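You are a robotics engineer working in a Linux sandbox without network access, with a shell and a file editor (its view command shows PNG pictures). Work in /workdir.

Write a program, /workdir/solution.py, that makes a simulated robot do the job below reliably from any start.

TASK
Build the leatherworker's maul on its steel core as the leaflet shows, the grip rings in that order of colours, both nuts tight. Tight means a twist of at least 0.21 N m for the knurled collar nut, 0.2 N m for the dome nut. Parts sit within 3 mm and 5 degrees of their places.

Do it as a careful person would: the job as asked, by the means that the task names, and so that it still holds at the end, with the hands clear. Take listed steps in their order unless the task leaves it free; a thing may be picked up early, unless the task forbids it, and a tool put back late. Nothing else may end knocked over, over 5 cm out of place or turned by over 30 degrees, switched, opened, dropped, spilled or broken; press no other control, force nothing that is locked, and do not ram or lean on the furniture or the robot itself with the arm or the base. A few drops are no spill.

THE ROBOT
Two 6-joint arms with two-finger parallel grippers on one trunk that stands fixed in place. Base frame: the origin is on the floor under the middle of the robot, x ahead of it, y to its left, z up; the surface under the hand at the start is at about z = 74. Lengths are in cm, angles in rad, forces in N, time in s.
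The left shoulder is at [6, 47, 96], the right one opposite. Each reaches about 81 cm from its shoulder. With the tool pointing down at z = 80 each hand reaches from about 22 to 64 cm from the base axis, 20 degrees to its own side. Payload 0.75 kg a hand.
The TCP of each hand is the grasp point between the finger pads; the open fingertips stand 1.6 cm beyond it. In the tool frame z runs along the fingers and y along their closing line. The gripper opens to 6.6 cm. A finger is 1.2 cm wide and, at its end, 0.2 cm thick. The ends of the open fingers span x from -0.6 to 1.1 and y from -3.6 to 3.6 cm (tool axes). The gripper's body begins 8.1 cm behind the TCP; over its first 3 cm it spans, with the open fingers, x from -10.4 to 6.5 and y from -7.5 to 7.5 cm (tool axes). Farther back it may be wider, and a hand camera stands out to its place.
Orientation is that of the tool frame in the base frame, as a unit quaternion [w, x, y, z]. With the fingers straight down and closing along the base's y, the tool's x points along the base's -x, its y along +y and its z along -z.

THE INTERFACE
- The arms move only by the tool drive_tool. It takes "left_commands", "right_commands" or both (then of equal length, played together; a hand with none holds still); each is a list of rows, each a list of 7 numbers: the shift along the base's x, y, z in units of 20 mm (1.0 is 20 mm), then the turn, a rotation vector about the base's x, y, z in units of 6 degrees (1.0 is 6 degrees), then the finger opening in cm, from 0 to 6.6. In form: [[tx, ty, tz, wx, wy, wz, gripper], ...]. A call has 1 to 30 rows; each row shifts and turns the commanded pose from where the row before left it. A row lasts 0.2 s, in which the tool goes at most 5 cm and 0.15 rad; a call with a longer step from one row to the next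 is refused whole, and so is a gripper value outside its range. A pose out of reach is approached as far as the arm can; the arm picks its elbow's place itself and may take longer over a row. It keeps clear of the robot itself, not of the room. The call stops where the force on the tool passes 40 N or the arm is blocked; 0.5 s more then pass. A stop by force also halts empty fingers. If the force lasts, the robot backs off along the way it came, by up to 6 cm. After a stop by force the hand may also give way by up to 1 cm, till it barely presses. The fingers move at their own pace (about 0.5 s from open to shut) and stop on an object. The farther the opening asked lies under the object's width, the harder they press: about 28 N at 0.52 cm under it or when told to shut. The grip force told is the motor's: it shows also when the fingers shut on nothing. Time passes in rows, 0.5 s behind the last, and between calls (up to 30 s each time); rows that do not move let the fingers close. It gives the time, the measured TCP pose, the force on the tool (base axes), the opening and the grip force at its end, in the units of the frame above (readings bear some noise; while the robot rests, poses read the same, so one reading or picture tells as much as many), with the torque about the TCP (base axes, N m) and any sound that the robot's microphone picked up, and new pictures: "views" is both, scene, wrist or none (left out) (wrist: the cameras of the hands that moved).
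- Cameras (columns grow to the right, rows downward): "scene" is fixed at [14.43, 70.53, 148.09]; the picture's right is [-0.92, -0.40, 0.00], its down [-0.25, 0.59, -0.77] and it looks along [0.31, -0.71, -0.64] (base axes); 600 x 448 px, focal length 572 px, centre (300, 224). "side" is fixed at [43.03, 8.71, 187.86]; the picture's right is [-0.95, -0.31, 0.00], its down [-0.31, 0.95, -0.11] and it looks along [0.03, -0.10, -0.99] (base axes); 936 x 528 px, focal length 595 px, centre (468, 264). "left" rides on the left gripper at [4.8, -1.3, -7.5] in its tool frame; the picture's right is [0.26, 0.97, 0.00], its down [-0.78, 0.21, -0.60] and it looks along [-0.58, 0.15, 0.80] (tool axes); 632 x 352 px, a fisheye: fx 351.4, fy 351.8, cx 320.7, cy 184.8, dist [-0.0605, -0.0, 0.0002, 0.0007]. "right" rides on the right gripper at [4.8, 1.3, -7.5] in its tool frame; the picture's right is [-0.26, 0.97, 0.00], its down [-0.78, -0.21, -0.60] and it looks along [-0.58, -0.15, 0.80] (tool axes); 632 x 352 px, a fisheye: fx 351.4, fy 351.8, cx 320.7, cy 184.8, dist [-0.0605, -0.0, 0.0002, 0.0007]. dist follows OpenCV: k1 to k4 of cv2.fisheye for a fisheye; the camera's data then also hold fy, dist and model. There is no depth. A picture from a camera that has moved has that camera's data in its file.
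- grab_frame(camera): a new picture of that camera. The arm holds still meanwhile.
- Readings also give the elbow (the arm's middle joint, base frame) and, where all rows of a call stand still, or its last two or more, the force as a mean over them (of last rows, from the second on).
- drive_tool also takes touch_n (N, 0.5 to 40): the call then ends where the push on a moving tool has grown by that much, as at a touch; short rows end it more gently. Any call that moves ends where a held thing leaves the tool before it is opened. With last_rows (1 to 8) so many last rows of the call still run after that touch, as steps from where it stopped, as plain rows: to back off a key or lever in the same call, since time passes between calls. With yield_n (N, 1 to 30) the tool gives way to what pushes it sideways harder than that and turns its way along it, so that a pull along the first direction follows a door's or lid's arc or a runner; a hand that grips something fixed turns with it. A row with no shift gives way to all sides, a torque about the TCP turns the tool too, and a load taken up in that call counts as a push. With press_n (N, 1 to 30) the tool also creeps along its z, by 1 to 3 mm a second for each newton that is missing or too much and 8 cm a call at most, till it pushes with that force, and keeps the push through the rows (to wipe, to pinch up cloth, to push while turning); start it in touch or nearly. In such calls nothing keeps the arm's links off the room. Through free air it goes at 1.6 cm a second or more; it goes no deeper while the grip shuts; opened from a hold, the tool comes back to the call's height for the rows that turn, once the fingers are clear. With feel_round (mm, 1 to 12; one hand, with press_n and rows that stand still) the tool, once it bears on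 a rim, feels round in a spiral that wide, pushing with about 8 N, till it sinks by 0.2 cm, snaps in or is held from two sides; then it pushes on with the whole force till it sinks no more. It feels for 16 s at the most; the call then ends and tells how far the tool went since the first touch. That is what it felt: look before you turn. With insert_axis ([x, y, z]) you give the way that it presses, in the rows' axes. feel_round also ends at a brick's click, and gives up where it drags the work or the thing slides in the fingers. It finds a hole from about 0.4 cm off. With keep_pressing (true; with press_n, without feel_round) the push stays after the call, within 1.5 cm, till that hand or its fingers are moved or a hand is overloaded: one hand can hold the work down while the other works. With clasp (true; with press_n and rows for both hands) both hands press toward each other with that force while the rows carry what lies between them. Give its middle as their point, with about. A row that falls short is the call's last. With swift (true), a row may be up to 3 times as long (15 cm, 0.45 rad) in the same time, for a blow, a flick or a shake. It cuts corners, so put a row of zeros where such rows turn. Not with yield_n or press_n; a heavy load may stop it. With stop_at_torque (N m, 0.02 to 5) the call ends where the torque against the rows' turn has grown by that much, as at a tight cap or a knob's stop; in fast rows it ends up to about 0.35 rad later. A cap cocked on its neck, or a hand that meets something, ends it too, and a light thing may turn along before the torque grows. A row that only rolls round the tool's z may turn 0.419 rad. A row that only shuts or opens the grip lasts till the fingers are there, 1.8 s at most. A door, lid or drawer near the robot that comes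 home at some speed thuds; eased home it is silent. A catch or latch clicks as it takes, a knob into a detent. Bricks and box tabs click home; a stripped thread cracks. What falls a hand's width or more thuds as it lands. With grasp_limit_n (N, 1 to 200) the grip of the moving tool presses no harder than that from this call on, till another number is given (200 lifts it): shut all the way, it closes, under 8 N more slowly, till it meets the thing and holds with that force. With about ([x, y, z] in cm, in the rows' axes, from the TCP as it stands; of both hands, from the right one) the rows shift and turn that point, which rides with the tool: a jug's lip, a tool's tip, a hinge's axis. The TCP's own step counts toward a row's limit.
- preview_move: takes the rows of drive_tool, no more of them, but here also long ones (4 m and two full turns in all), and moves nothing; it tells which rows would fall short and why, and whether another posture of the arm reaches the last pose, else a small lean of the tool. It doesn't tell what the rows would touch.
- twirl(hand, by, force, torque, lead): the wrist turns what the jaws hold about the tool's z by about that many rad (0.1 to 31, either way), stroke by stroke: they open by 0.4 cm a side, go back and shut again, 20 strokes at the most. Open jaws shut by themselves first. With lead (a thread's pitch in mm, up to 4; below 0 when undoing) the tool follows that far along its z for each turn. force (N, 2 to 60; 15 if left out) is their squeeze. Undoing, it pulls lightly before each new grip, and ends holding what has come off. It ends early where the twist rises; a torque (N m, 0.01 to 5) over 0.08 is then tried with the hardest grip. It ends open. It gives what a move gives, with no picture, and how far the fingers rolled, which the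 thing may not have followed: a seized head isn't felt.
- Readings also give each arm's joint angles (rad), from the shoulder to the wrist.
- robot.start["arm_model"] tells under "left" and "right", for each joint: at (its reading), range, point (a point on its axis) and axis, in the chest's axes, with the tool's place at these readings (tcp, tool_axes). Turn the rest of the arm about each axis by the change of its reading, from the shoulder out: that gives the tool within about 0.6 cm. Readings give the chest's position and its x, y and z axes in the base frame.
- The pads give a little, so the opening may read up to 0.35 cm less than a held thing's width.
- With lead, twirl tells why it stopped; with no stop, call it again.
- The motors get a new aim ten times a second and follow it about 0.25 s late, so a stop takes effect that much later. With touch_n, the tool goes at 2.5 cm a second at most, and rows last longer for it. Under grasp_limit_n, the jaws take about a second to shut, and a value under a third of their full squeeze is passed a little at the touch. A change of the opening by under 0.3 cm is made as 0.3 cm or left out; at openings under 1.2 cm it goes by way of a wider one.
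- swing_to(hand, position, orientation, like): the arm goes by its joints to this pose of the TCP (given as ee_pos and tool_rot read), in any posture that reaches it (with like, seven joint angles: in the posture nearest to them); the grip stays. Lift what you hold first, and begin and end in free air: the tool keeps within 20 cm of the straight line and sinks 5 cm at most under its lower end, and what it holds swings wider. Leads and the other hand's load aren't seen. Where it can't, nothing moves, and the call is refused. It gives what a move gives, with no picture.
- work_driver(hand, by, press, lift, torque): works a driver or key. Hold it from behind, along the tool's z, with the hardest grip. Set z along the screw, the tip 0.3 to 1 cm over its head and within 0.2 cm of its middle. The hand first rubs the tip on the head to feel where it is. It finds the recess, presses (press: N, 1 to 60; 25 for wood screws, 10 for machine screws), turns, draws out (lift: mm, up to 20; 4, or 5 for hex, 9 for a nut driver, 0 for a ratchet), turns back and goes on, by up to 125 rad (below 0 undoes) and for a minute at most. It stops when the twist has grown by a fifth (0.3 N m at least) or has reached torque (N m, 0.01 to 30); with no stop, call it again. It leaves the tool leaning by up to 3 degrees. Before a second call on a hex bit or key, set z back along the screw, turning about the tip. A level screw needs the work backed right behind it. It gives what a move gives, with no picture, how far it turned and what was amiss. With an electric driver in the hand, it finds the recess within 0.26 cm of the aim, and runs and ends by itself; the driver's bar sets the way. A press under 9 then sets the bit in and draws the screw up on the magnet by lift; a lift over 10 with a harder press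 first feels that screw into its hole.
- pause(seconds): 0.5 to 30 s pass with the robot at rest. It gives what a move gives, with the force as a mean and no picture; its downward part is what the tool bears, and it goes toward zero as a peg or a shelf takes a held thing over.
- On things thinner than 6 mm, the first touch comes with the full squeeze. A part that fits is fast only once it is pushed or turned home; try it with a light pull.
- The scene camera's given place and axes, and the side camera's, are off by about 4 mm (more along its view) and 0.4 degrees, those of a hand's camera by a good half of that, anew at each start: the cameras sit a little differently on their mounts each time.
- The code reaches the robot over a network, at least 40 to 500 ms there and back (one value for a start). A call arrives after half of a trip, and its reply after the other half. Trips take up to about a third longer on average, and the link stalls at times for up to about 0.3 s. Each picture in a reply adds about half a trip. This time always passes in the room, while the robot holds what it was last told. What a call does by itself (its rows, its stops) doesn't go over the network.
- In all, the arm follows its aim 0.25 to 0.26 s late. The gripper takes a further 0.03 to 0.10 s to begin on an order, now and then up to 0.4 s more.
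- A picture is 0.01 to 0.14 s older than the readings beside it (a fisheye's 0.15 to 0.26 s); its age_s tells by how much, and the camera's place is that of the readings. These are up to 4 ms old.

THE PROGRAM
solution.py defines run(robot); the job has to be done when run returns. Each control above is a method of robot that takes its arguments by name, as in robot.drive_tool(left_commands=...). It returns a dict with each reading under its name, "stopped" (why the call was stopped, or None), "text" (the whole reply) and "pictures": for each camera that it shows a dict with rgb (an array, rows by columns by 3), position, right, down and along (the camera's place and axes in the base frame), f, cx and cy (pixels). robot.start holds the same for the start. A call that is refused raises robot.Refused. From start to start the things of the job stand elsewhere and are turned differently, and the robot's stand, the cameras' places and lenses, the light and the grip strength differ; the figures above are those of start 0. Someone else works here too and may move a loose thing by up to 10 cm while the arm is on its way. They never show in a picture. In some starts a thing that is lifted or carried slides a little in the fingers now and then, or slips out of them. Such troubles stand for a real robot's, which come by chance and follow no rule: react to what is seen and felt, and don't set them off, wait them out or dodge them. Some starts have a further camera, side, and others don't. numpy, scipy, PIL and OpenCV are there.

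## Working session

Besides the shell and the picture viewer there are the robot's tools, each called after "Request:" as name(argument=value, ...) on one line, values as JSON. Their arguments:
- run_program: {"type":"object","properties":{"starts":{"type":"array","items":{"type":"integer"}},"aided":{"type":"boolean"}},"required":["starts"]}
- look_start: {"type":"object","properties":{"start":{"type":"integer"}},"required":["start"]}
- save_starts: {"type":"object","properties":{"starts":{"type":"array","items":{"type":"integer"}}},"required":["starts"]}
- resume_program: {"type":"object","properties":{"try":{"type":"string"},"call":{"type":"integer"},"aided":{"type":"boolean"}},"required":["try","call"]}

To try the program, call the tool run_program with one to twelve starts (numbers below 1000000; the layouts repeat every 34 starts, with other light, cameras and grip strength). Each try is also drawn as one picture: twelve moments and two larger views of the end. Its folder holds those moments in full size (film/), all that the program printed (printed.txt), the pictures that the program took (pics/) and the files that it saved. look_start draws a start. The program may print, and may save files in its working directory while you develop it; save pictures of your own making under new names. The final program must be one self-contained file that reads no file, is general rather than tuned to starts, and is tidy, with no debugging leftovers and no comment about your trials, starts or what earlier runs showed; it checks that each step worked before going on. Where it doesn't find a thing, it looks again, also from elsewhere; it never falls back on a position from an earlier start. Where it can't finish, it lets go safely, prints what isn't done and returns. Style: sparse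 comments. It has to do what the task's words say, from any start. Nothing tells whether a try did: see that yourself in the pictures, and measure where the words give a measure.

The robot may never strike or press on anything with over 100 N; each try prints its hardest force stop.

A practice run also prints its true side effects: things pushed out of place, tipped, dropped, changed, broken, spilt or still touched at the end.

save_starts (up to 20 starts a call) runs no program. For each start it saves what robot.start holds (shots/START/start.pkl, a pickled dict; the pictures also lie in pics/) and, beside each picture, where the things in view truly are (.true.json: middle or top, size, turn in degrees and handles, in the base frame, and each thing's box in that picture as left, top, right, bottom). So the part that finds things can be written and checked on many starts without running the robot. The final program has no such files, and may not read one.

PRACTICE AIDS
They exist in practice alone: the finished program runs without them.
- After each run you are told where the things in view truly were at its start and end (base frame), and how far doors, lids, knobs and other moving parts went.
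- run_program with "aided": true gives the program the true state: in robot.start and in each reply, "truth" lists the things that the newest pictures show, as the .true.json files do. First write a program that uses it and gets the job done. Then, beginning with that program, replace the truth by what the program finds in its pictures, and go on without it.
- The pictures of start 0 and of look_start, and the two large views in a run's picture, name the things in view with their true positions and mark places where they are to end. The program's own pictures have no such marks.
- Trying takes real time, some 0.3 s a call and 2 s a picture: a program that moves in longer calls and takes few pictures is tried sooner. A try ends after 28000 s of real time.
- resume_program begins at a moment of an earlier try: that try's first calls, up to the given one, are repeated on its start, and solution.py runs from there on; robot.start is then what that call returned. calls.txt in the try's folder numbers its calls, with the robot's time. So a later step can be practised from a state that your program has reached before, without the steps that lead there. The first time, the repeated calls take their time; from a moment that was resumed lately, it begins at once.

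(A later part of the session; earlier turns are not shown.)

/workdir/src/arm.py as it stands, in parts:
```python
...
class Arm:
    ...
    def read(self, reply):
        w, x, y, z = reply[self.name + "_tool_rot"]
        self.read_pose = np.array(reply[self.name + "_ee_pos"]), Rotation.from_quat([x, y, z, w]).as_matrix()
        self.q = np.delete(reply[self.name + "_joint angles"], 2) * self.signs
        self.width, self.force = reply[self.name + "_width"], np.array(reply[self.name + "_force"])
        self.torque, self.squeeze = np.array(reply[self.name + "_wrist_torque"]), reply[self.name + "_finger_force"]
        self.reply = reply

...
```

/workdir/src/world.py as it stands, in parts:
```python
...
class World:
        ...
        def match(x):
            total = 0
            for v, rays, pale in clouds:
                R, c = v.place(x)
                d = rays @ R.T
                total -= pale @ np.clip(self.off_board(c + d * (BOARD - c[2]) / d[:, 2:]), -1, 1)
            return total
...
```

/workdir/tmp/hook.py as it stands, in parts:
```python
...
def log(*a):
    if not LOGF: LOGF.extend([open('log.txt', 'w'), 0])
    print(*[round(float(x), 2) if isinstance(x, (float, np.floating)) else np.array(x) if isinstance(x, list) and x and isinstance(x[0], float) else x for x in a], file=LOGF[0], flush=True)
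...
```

```bash
cd /workdir; cat > tmp/nuts.py <<'EOF'
import sys,re,glob,numpy as np
def arr(s): return np.array([float(x) for x in s.split()])
for f in sorted(sum([glob.glob(a+'/log.txt') for a in sys.argv[1:]],[])):
    L=open(f).read().split('\nsweep')[1:]
    for i,seg in enumerate(L):
        seg=seg.split('\nfetch')[0];o=[];sl=[];last=None;w=[];emp='';tl=0;slip=0;n=0
        for l in seg.split('\n'):
            if 'resists' in l: o.append('R%d:%s'%(l.count(',')+1 if ',' in l else len(l[l.index('['):l.index(']')].split()),l[:l.index(']')].split()[-1].strip('[')))
            if l.startswith('    run') and o: o.append('run')
            if l.startswith('    slow'):
                m=re.match(r'\s+slow \[(.*?)\] (\S+) \[(.*?)\] (\S+) (\d+) (.*)',l);sl.append(arr(m[1]).mean());w.append(float(m[2]));slip=float(m[4]);n=int(m[5])
                if m[6]!='[]': o.append(m[6])
            if l.startswith('    true'):
                T=eval(l[9:]);nut=[t for t in T if t[0] in('collar','dome')];core=[t for t in T if t[0]=='maul']
                if nut:
                    y=nut[0][3]-(core[0][3] if core else -92);tl=max(tl,nut[0][2] or 0)
                    o.append('%d:%s'%(len(sl),'0' if last is None else '%+.0f'%(((last-y)+180)%360-180)));last=y
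            if l.startswith('    empty'): emp=l[10:]
        print(f.split('/')[1][4:],'CD'[i] if i<2 else i,seg.split()[0],'slip',slip,'n',n+1,'/',len(sl),'rise %.2f(min %.2f)'%(np.median(sl),min(sl)),'wmin',min(w),'tilt',tl,emp,'|',' '.join(o))
EOF
python3 tmp/nuts.py 'runs/023_*'
```

```text
start68 C 75.0 slip 0.22 n 17 / 17 rise 0.17(min 0.14) wmin 3.1 tilt 7 [-0.01  0.   -0.05 -0.05 -0.02] idle 0.13 | R1:0.22 1:0 2:+1 3:+0 4:+1 7:+2 10:+1 13:+2 16:+1
start68 D 80.0 slip 0.17 n 15 / 21 rise 0.11(min -0.01) wmin 2.46 tilt 1 [ 0.   -0.02 -0.02 -0.01 -0.01] idle 0.13 | R4:0.07 1:0 2:+23 R3:0.07 3:+87 4:+22 run run run run R1:0.12 5:+179 6:+4 7:+3 R1:0.14 8:+4 9:+3 10:+2 13:+6 16:+4 19:+4
start72 C 75.0 slip 0.26 n 10 / 10 rise 0.18(min 0.15) wmin 3.07 tilt 0 [-0.05 -0.06 -0.03 -0.1  -0.03] idle 0.14 | R1:0.21 1:0 2:+1 3:+1 4:+1 7:+1 10:+2
start72 D 80.0 slip 0.21 n 10 / 11 rise 0.10(min 0.05) wmin 2.46 tilt 0 [-0.06 -0.03 -0.06 -0.04 -0.03] idle 0.13 | R6:0.16 1:0 2:+5 3:+4 4:+3 5:+3 8:+8 11:+5
start75 C 75.0 slip 0.28 n 7 / 7 rise 0.31(min 0.22) wmin 3.08 tilt 0 [-0.03 -0.04 -0.02 -0.05 -0.04] idle 0.14 | R3:0.24 1:0 2:+1 3:+1 4:+1 7:+3
start75 D 80.0 slip 0.23 n 9 / 10 rise 0.20(min 0.06) wmin 2.47 tilt 0 [-0.06 -0.03 -0.04 -0.02 -0.02] idle 0.14 | R7:0.11 1:0 2:+7 3:+5 4:+5 5:+4 8:+10
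start77 C 75.0 slip 0.21 n 18 / 18 rise 0.24(min 0.16) wmin 3.08 tilt 4 [-0.06 -0.07 -0.05 -0.04  0.02] idle 0.14 | R1:0.21 1:0 2:+1 3:+1 4:+1 7:+2 10:+2 13:+1 16:+4
start77 D 80.0 slip 0.17 n 15 / 15 rise 0.14(min 0.06) wmin 2.48 tilt 2 [ 0.02 -0.04 -0.02 -0.01  0.  ] idle 0.12 | R8:0.09 1:0 2:+6 3:+6 4:+4 7:+12 10:+7 13:+6
start80 C 80.0 slip 0.28 n 8 / 8 rise 0.22(min 0.16) wmin 3.08 tilt 0 [ 0.   -0.09 -0.01 -0.05 -0.04] idle 0.13 | R4:0.28 1:0 2:+1 3:+1 4:+1 7:+2
start80 D 80.0 slip 0.23 n 9 / 9 rise 0.16(min 0.12) wmin 2.45 tilt 1 [ 0.01  0.01 -0.02  0.01  0.01] idle 0.12 | R1:0.2 1:0 2:+4 3:+4 4:+4 7:+13
start84 C 40.0 slip 0.28 n 7 / 7 rise 0.25(min 0.13) wmin 3.0 tilt 0 [-0.03 -0.02 -0.01 -0.03 -0.05] idle 0.1 | R3:0.12 1:0 2:+1 3:+1 4:+1 7:+1
start84 D 80.0 slip 0.23 n 9 / 10 rise 0.14(min 0.05) wmin 2.49 tilt 1 [-0.07  0.01 -0.02 -0.01  0.02] idle 0.11 | R4:0.11 1:0 2:+6 3:+6 4:+5 5:+4 8:+8
start89 C 75.0 slip 0.22 n 16 / 16 rise 0.15(min 0.11) wmin 3.07 tilt 2 [ 0.   -0.05  0.    0.   -0.03] idle 0.12 | R4:0.21 1:0 2:+0 3:+1 4:+0 7:+2 10:+1 13:+1 16:+1
start89 D 80.0 slip 0.18 n 14 / 14 rise 0.13(min 0.06) wmin 2.48 tilt 1 [-0.01  0.   -0.02 -0.05 -0.02] idle 0.13 | R2:0.14 1:0 2:+4 3:+5 4:+3 7:+8 10:+4 13:+3
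start90 C 75.0 slip 0.28 n 8 / 8 rise 0.23(min 0.19) wmin 3.1 tilt 0 [-0.04  0.02 -0.05 -0.13 -0.06] idle 0.14 | R1:0.18 1:0 2:+1 3:+1 4:+1 7:+1
start90 D 80.0 slip 0.23 n 9 / 10 rise 0.14(min 0.06) wmin 2.47 tilt 0 [-0.01 -0.02 -0.02 -0.05 -0.01] idle 0.13 | R5:0.13 1:0 2:+6 3:+4 4:+3 5:+13 8:+4
start91 C 40.0 slip 0.28 n 7 / 7 rise 0.19(min 0.14) wmin 3.07 tilt 1 [-0.06  0.02  0.   -0.02 -0.04] idle 0.11 | R7:0.27 1:0 2:+1 3:+1 4:+0 7:+2
start91 D 80.0 slip 0.23 n 9 / 9 rise 0.13(min 0.08) wmin 2.49 tilt 0 [-0.05 -0.04 -0.03 -0.01 -0.02] idle 0.15 | R1:0.11 1:0 2:+5 3:+5 4:+13 7:+13
start94 C 40.0 slip 0.28 n 8 / 8 rise 0.27(min 0.20) wmin 2.96 tilt 3 [-0.02 -0.03  0.01 -0.03  0.  ] idle 0.1 | R7:0.2 1:0 2:+1 3:+2 4:+0 7:+3
start95 C 70.0 slip 0.23 n 14 / 14 rise 0.18(min 0.15) wmin 3.09 tilt 1 [-0.03 -0.03 -0.02 -0.03 -0.06] idle 0.13 | R1:0.27 1:0 2:+1 3:+1 4:+0 7:+2 10:+1 13:+2
start95 D 80.0 slip 0.19 n 13 / 14 rise 0.11(min 0.05) wmin 2.48 tilt 1 [ 0.01  0.04  0.02 -0.01  0.04] idle 0.13 | R4:0.1 1:0 2:+6 3:+7 4:+5 5:+3 8:+6 11:+4 14:+3
start97 C 70.0 slip 0.28 n 8 / 8 rise 0.30(min 0.23) wmin 3.09 tilt 1 [-0.06 -0.05 -0.09 -0.05 -0.06] idle 0.16 | R1:0.26 1:0 2:+1 3:+1 4:+0 7:+3
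start97 D 80.0 slip 0.23 n 9 / 9 rise 0.21(min 0.13) wmin 2.47 tilt 1 [-0.02  0.   -0.01 -0.01 -0.04] idle 0.12 | R4:0.17 1:0 2:+7 3:+6 4:+6 7:+12
```

```bash
cd /workdir; for r in 68 77 94; do echo == $r; awk '/^sweep/{c++} c==1' runs/023_start$r/log.txt | sed -n '/resists/,/^fetch/p' | grep -v "^   \[" | sed -e "s/('maul'/(/; s/('head',.*//" | cut -c1-130 | head -48; done
```

```text
== 68
    resists [0.22] 3.1
  grasp 8.35 0.0 [0.03 0.01 0.07] 619.1
    slow [0.15 0.17 0.11] 3.1 [ 4.   2.8 -4.1] 0.22 0 []
    true [('collar', [51.0, -3.5, 84.3], 0, 35.0), (, [51.0, -3.5, 86.0], 0, -92.0), 
  grasp 8.4 0.0 [0.07 0.06 0.27] 637.8
    slow [0.21 0.14 0.08] 3.1 [ 5.1  3.3 -4.2] 0.22 1 []
    true [('collar', [51.0, -3.5, 84.3], 0, 34.0), (, [51.0, -3.5, 86.0], 0, -92.0), 
  grasp 8.4 0.0 [ 0.04 -0.05  0.05] 654.7
    slow [0.3  0.22 0.12] 3.1 [5.6 1.5 0.3] 0.22 2 []
    true [('collar', [51.0, -3.5, 84.3], 0, 34.0), (, [51.0, -3.5, 86.0], 0, -92.0), 
    empty [-0.01  0.   -0.05 -0.05 -0.02] idle 0.13
  grasp 8.4 0.0 [ 0.05 -0.04  0.02] 690.6
    slow [0.2  0.21 0.13] 3.1 [ 4.3  1.5 -0.6] 0.22 3 []
    true [('collar', [51.1, -3.5, 84.3], 0, 33.0), (, [51.1, -3.5, 86.0], 0, -92.0), 
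  grasp 8.4 0.0 [-0.02 -0.07 -0.01] 707.9
    slow [0.23 0.17 0.11] 3.12 [ 5.8  2.7 -1.3] 0.22 4 []
  grasp 8.4 0.0 [-0.05  0.01 -0.08] 724.7
    slow [0.21 0.2  0.06] 3.1 [ 4.8  2.7 -1.1] 0.22 5 []
  grasp 8.4 0.0 [-0.04 -0.09  0.04] 741.9
    slow [0.22 0.2  0.12] 3.12 [ 4.9  2.9 -0.6] 0.22 6 []
    true [('collar', [51.1, -3.6, 84.3], 1, 31.0), (, [51.1, -3.7, 86.1], 1, -92.0), 
  grasp 8.4 0.0 [ 0.01  0.01 -0.05] 758.7
    slow [0.25 0.24 0.11] 3.12 [ 5.   2.4 -0.5] 0.22 7 []
  grasp 8.4 0.0 [-0.   -0.01 -0.03] 776.1
    slow [0.17 0.26 0.14] 3.12 [ 5.6  2.5 -0.6] 0.22 8 []
  grasp 8.4 0.0 [-0.2   0.02  0.18] 794.8
    slow [0.13 0.17 0.13] 3.12 [ 5.6  3.5 -0.6] 0.22 9 []
    true [('collar', [51.1, -4.0, 84.4], 3, 30.0), (, [51.1, -4.1, 86.2], 3, -92.0), 
  grasp 8.4 0.0 [ 0.05 -0.01  0.  ] 811.6
    slow [0.12 0.25 0.11] 3.12 [ 4.8  2.8 -4.3] 0.22 10 []
  grasp 8.4 0.0 [-0.01 -0.05 -0.03] 828.9
    slow [0.09 0.25 0.15] 3.12 [ 4.4  2.3 -5.4] 0.22 11 []
  grasp 8.4 0.0 [-0.04 -0.02  0.05] 845.7
    slow [0.07 0.29 0.17] 3.12 [ 4.9  3.8 -4.9] 0.22 12 []
    true [('collar', [51.2, -4.3, 84.5], 5, 29.0), (, [51.2, -4.5, 86.2], 5, -91.0), 
  grasp 8.4 0.0 [ 0.01 -0.02 -0.1 ] 862.5
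    slow [0.11 0.33 0.13] 3.12 [ 5.2  2.2 -5.4] 0.22 13 []
  grasp 8.4 0.0 [-0.05 -0.07 -0.05] 880.2
    slow [0.03 0.28 0.18] 3.12 [ 6.2  3.3 -6. ] 0.22 14 []
  grasp 8.4 0.0 [ 0.74 -1.39  0.22] 899.7
  grasp 8.4 0.0 [-0.04 -0.07  0.05] 901.7
    slow [0.06 0.27 0.14] 3.12 [ 5.5  1.9 -5.5] 0.22 15 []
    true [('collar', [51.1, -4.5, 84.6], 7, 28.0), (, [51.2, -4.7, 86.3], 7, -91.0), 
  grasp 8.4 0.0 [ 0.   -0.02  0.03] 918.5
  misfit 2.83
  grasp 8.4 -0.1 [ 0.05 -0.02 -0.01] 923.4
    slow [0.1  0.33 0.19] 3.12 [ 5.1  3.  -6.1] 0.22 16 []
      T [ 50.97 -11.64  87.73] [('core', [51.0, -3.5, 86.0], 0, -90.0), ('nut', [51.0, -3.5, 84.3], 0, 29.0)]
== 77
    resists [0.21] 3.08
  grasp 8.36 0.0 [ 0.11 -0.06  0.04] 851.4
    slow [0.12 0.17 0.19] 3.08 [ 8.3  3.6 -0.4] 0.21 0 []
    true [('collar', [56.0, -13.5, 84.3], 0, -33.0), (, [56.0, -13.5, 86.0], 0, -92.0), 
  grasp 8.4 0.0 [ 0.    0.05 -0.  ] 868.5
    slow [0.21 0.12 0.16] 3.08 [ 6.9  1.  -4.8] 0.21 1 []
    true [('collar', [56.0, -13.5, 84.3], 0, -34.0), (, [56.0, -13.5, 86.0], 0, -92.0), 
  grasp 8.4 0.0 [ 0.05 -0.08 -0.07] 888.8
    slow [0.16 0.16 0.2 ] 3.08 [ 7.9  4.4 -5. ] 0.21 2 []
    true [('collar', [56.0, -13.5, 84.3], 0, -35.0), (, [56.0, -13.5, 86.0], 0, -92.0), 
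    empty [-0.06 -0.07 -0.05 -0.04  0.02] idle 0.14
  grasp 8.4 0.0 [ 0.05 -0.03  0.05] 930.2
    slow [0.17 0.14 0.23] 3.1 [5.6 2.4 0.2] 0.21 3 []
    true [('collar', [56.0, -13.5, 84.3], 0, -36.0), (, [56.0, -13.5, 86.0], 0, -92.0), 
  grasp 8.4 0.0 [-0.01  0.01  0.07] 950.7
    slow [0.26 0.16 0.23] 3.1 [ 3.5  0.8 -4.3] 0.21 4 []
  grasp 8.4 0.0 [ 0.19 -0.25  0.19] 970.7
  grasp 8.4 0.0 [-0.02 -0.01 -0.02] 971.8
    slow [0.23 0.17 0.26] 3.1 [ 3.7  0.4 -3.3] 0.21 5 []
  grasp 8.4 0.0 [ 0.15 -0.14  0.09] 991.9
    slow [0.24 0.19 0.23] 3.1 [ 3.2  0.7 -4.1] 0.21 6 []
    true [('collar', [56.1, -13.4, 84.3], 0, -38.0), (, [56.1, -13.4, 86.0], 0, -92.0), 
  grasp 8.4 0.0 [ 0.25 -0.24  0.06] 1013.4
  grasp 8.4 0.0 [-0.02 -0.02  0.03] 1016.7
    slow [0.23 0.23 0.23] 3.1 [ 2.4  0.8 -3. ] 0.21 7 []
  grasp 8.4 0.0 [-0.01  0.01 -0.07] 1034.9
    slow [0.29 0.21 0.21] 3.1 [ 2.8  0.4 -5. ] 0.21 8 []
  grasp 8.4 0.0 [ 0.21 -0.28 -0.01] 1055.1
  grasp 8.4 0.0 [ 0.06 -0.05 -0.03] 1056.2
    slow [0.4  0.2  0.19] 3.1 [ 2.6  1.  -3.6] 0.21 9 []
    true [('collar', [56.2, -13.4, 84.3], 1, -40.0), (, [56.2, -13.4, 86.1], 1, -92.0), 
  grasp 8.4 0.0 [ 0.28 -0.25 -0.06] 1077.2
  grasp 8.4 0.0 [-0.    0.08 -0.02] 1079.4
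    slow [0.33 0.26 0.3 ] 3.1 [ 0.5  0.5 -2. ] 0.21 10 []
  grasp 8.4 0.0 [-0.09 -0.04 -0.09] 1097.3
    slow [0.37 0.27 0.23] 3.13 [ 1.5 -0.3 -3.1] 0.21 11 []
  grasp 8.4 0.0 [ 0.03 -0.02  0.02] 1115.7
    slow [0.35 0.27 0.25] 3.13 [ 0.8  0.5 -2.2] 0.21 12 []
    true [('collar', [56.4, -13.3, 84.4], 3, -41.0), (, [56.5, -13.2, 86.1], 3, -92.0), 
  grasp 8.4 0.0 [0.01 0.01 0.03] 1135.0
    slow [0.27 0.31 0.21] 3.13 [ 1.   0.2 -3.1] 0.21 13 []
  grasp 8.4 0.0 [0.   0.03 0.06] 1153.9
    slow [0.25 0.3  0.19] 3.13 [ 1.1  1.4 -2.8] 0.21 14 []
  grasp 8.4 0.0 [ 0.1  -0.22  0.02] 1174.3
    slow [0.32 0.35 0.17] 3.15 [ 0.3  0.6 -2.1] 0.21 15 []
    true [('collar', [56.7, -13.1, 84.5], 4, -44.0), (, [56.8, -13.1, 86.2], 4, -91.0), 
  grasp 8.4 0.0 [ 0.44 -0.72  0.04] 1195.2
  grasp 8.4 0.0 [ 0.67 -0.42  0.56] 1199.8
== 94
    resists [ 0.   -0.04 -0.02  0.01  0.02  0.2 ] 3.07
  grasp 8.45 0.0 [-0.01 -0.04 -0.  ] 619.4
    slow [0.22 0.26 0.33] 3.07 [ 8.9  4.7 -2.6] 0.28 0 []
    true [('collar', [55.9, -8.5, 84.3], 0, -36.0), (, [55.9, -8.5, 86.0], 0, -92.0), 
  grasp 8.4 0.0 [ 0.   -0.   -0.08] 640.1
    slow [0.25 0.05 0.39] 3.07 [ 8.3  3.9 -0.7] 0.28 1 []
    true [('collar', [55.9, -8.5, 84.3], 0, -37.0), (, [55.9, -8.5, 86.0], 0, -92.0), 
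  grasp 8.4 0.0 [ 0.    0.08 -0.03] 659.9
    slow [0.39 0.26 0.09] 2.96 [10.3  7.4 -4. ] 0.28 2 []
    true [('collar', [55.6, -8.8, 84.4], 3, -38.0), (, [55.5, -8.9, 86.1], 3, -91.0), 
    empty [-0.02 -0.03  0.01 -0.03  0.  ] idle 0.1
  grasp 8.4 0.0 [-0.01  0.03  0.05] 701.4
    slow [0.32 0.16 0.33] 3.07 [ 7.1  3.6 -0.2] 0.28 3 []
    true [('collar', [55.9, -8.5, 84.3], 0, -39.0), (, [55.9, -8.5, 86.0], 0, -92.0), 
  grasp 8.4 0.0 [-0.01  0.07 -0.  ] 721.9
    slow [0.33 0.21 0.06] 2.99 [9.8 7.9 0.1] 0.28 4 []
  grasp 8.4 0.0 [ 0.   -0.01 -0.07] 743.5
    slow [0.24 0.18 0.37] 3.02 [10.3  8.  -3. ] 0.28 5 []
  grasp 8.4 0.0 [-0.01 -0.21  0.03] 765.9
    slow [0.33 0.29 0.22] 3.07 [ 7.3  3.6 -2.6] 0.28 6 []
    true [('collar', [55.9, -8.5, 84.3], 0, -42.0), (, [55.9, -8.5, 86.0], 0, -92.0), 
  grasp 8.4 0.0 [-0.13 -0.02 -0.16] 787.8
    slow [0.31 0.22 0.33] 3.02 [10.5  7.8 -3.6] 0.28 7 []
      T [ 54.71 -12.12  86.92] [('core', [55.9, -8.5, 86.0], 0, -91.0), ('nut', [55.9, -8.5, 84.3], 0, -42.0)]
 foot collar nut 8.4 [ 0.04  0.02 -0.  ] 0.39 [1.]
fetch black ring [ 52.14 -35.31  75.75] [ 0. -0.  1.] right True 1.38 805.5
```

```bash
cd /workdir && ls && wc -l src/*.py && cat tmp/mk.sh && cat tmp/hook.py && cat tmp/exp10.py && cat tmp/exp13.py
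```

```text
__pycache__
pics
runs
shots
solution.py
src
src_bak_0400
src_bak_0700
src_bak_1450
start0
tmp
  257 src/arm.py
  592 src/job.py
  111 src/kin.py
  350 src/plan.py
  269 src/vis.py
  312 src/world.py
 1891 total
#!/bin/bash
cd /workdir; cat src/kin.py src/vis.py src/arm.py src/world.py src/plan.py src/job.py tmp/hook.py "$@" > solution.py; python3 -m py_compile solution.py && wc -l solution.py


import pickle, traceback
np.set_printoptions(precision=2, suppress=True, linewidth=200)
LOGF = []
def log(*a):
    if not LOGF: LOGF.extend([open('log.txt', 'w'), 0])
    print(*[round(float(x), 2) if isinstance(x, (float, np.floating)) else np.array(x) if isinstance(x, list) and x and isinstance(x[0], float) else x for x in a], file=LOGF[0], flush=True)
def show(view, tag, *fits):
    log_n = LOGF[1] = LOGF[1] + 1
    im = cv2.resize(view.rgb[:, :, ::-1], None, fx=2, fy=2, interpolation=cv2.INTER_CUBIC)
    def dots(uv, col):
        for u in uv:
            if abs(u).max() < 3000: cv2.circle(im, tuple(((u + .5) * 32 - 8).astype(int).tolist()), 16, col, -1, cv2.LINE_AA, 4)
    for f in fits: dots(view.cam.project(outline(view.cam, f.kind, f.centre, f.axis)[0]), (0, 255, 0))
    for m, (l, uv, n, s) in view.sightings.items(): dots(view.cam.project(m.points(l)), (0, 0, 255))
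    cv2.imwrite('d%03d_%s.jpg' % (log_n, tag), im, [1, 85])
    log('   [%d]' % log_n)
    pickle.dump(dict(n=log_n, tag=tag, grab=view.grab, truth=view.truth, R=view.cam.R, c=view.cam.c, white=view.white, pose=view.pose, fits=[(f.kind.name, f.centre, f.axis, f.score) for f in fits]), open('shown.pkl', 'ab'))
GRABS = [0]
import os, re, time
def sounds(arm): return [l for l in arm.reply['text'].split('\n') if re.search('sound|heard|microph', l.lower())]
def keep(tag, job):
    pickle.dump({'start': job.robot.start, 'shots': [(getattr(v.mount, 'name', 'scene' if v.size[0] == 600 else 'side'), v.q, dict(v.told.pic, rgb=v.rgb)) for v in job.world.views]}, open(tag + '.pkl', 'wb'))
def _picture(self, name, mount):
    r = self.robot.grab_frame(camera=name); v = View(r['pictures'][name], mount)
    T = v.truth = r.get('truth'); GRABS[0] += 1; v.grab = GRABS[0]; v.white = mount.white; v.pose = mount.pose() if name in ('left', 'right') else None
    if T and self.planner and name in ('left', 'right'):
        T = T.get('things', T) if isinstance(T, dict) else T
        p = mount.pose()[0]
        try:
            T = [t for t in T if 'centre' in t and 'board' not in t['name']]
            log('      T', p, [(t['name'].split()[-1], t['centre'], t.get('tilt'), t.get('yaw')) for t in sorted(T, key=lambda t: np.linalg.norm(p - t['centre']))[:2]])
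        except Exception as e: log('      T?', str(T)[:300])
    return v
Job.picture = _picture

_run = run
def run(robot):
    log(os.getcwd(), time.ctime())
    try: _run(robot)
    except Exception: log(traceback.format_exc()); print('CRASH')
    log('END', time.ctime(), time.process_time())

def _truth(job, kind):
    T = job.robot.grab_frame(camera='scene').get('truth') if job.robot.start.get('truth') else None
    if not T: return
    T = T.get('things', T) if isinstance(T, dict) else T
    log('    true', [(t['name'].split()[-2], t['centre'], t.get('tilt'), t.get('yaw')) for n in (kind.name, 'core', 'pommel' if kind is DOME else 'plate') for t in T if n in t['name']])
_pull = Job.pull_tight
def pull_tight(self, nut):
    r = _pull(self, nut)
    if nut.strokes < 3 or nut.strokes % 3 == 0: _truth(self, nut.kind)
    return r
Job.pull_tight = pull_tight
_grasp = Job.grasp_nut
def grasp_nut(self, nut):
    arm = self.builder
    if nut.strokes == 3 and not hasattr(nut, 'empty'):
        nut.empty = []
        for n, step in ((46, 15), (4, 3), (4, 3)):
            path = self.planner.arc(nut.grip, nut.height(), np.linspace(nut.yaws[0], nut.yaws[LEG], n), arm.q)
            nut.empty += [self.turn(nut, path[k:k + step]) - np.median(nut.idle[0]) for k in range(1, n, step)]
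            arm.follow(self.planner.arc(nut.grip, nut.height(), nut.yaws[:LEG][::-1], arm.q), 2, still=2)
        log('    empty', np.array(nut.empty), 'idle', np.median(nut.idle[0]))
    _grasp(self, nut)
Job.grasp_nut = grasp_nut
```

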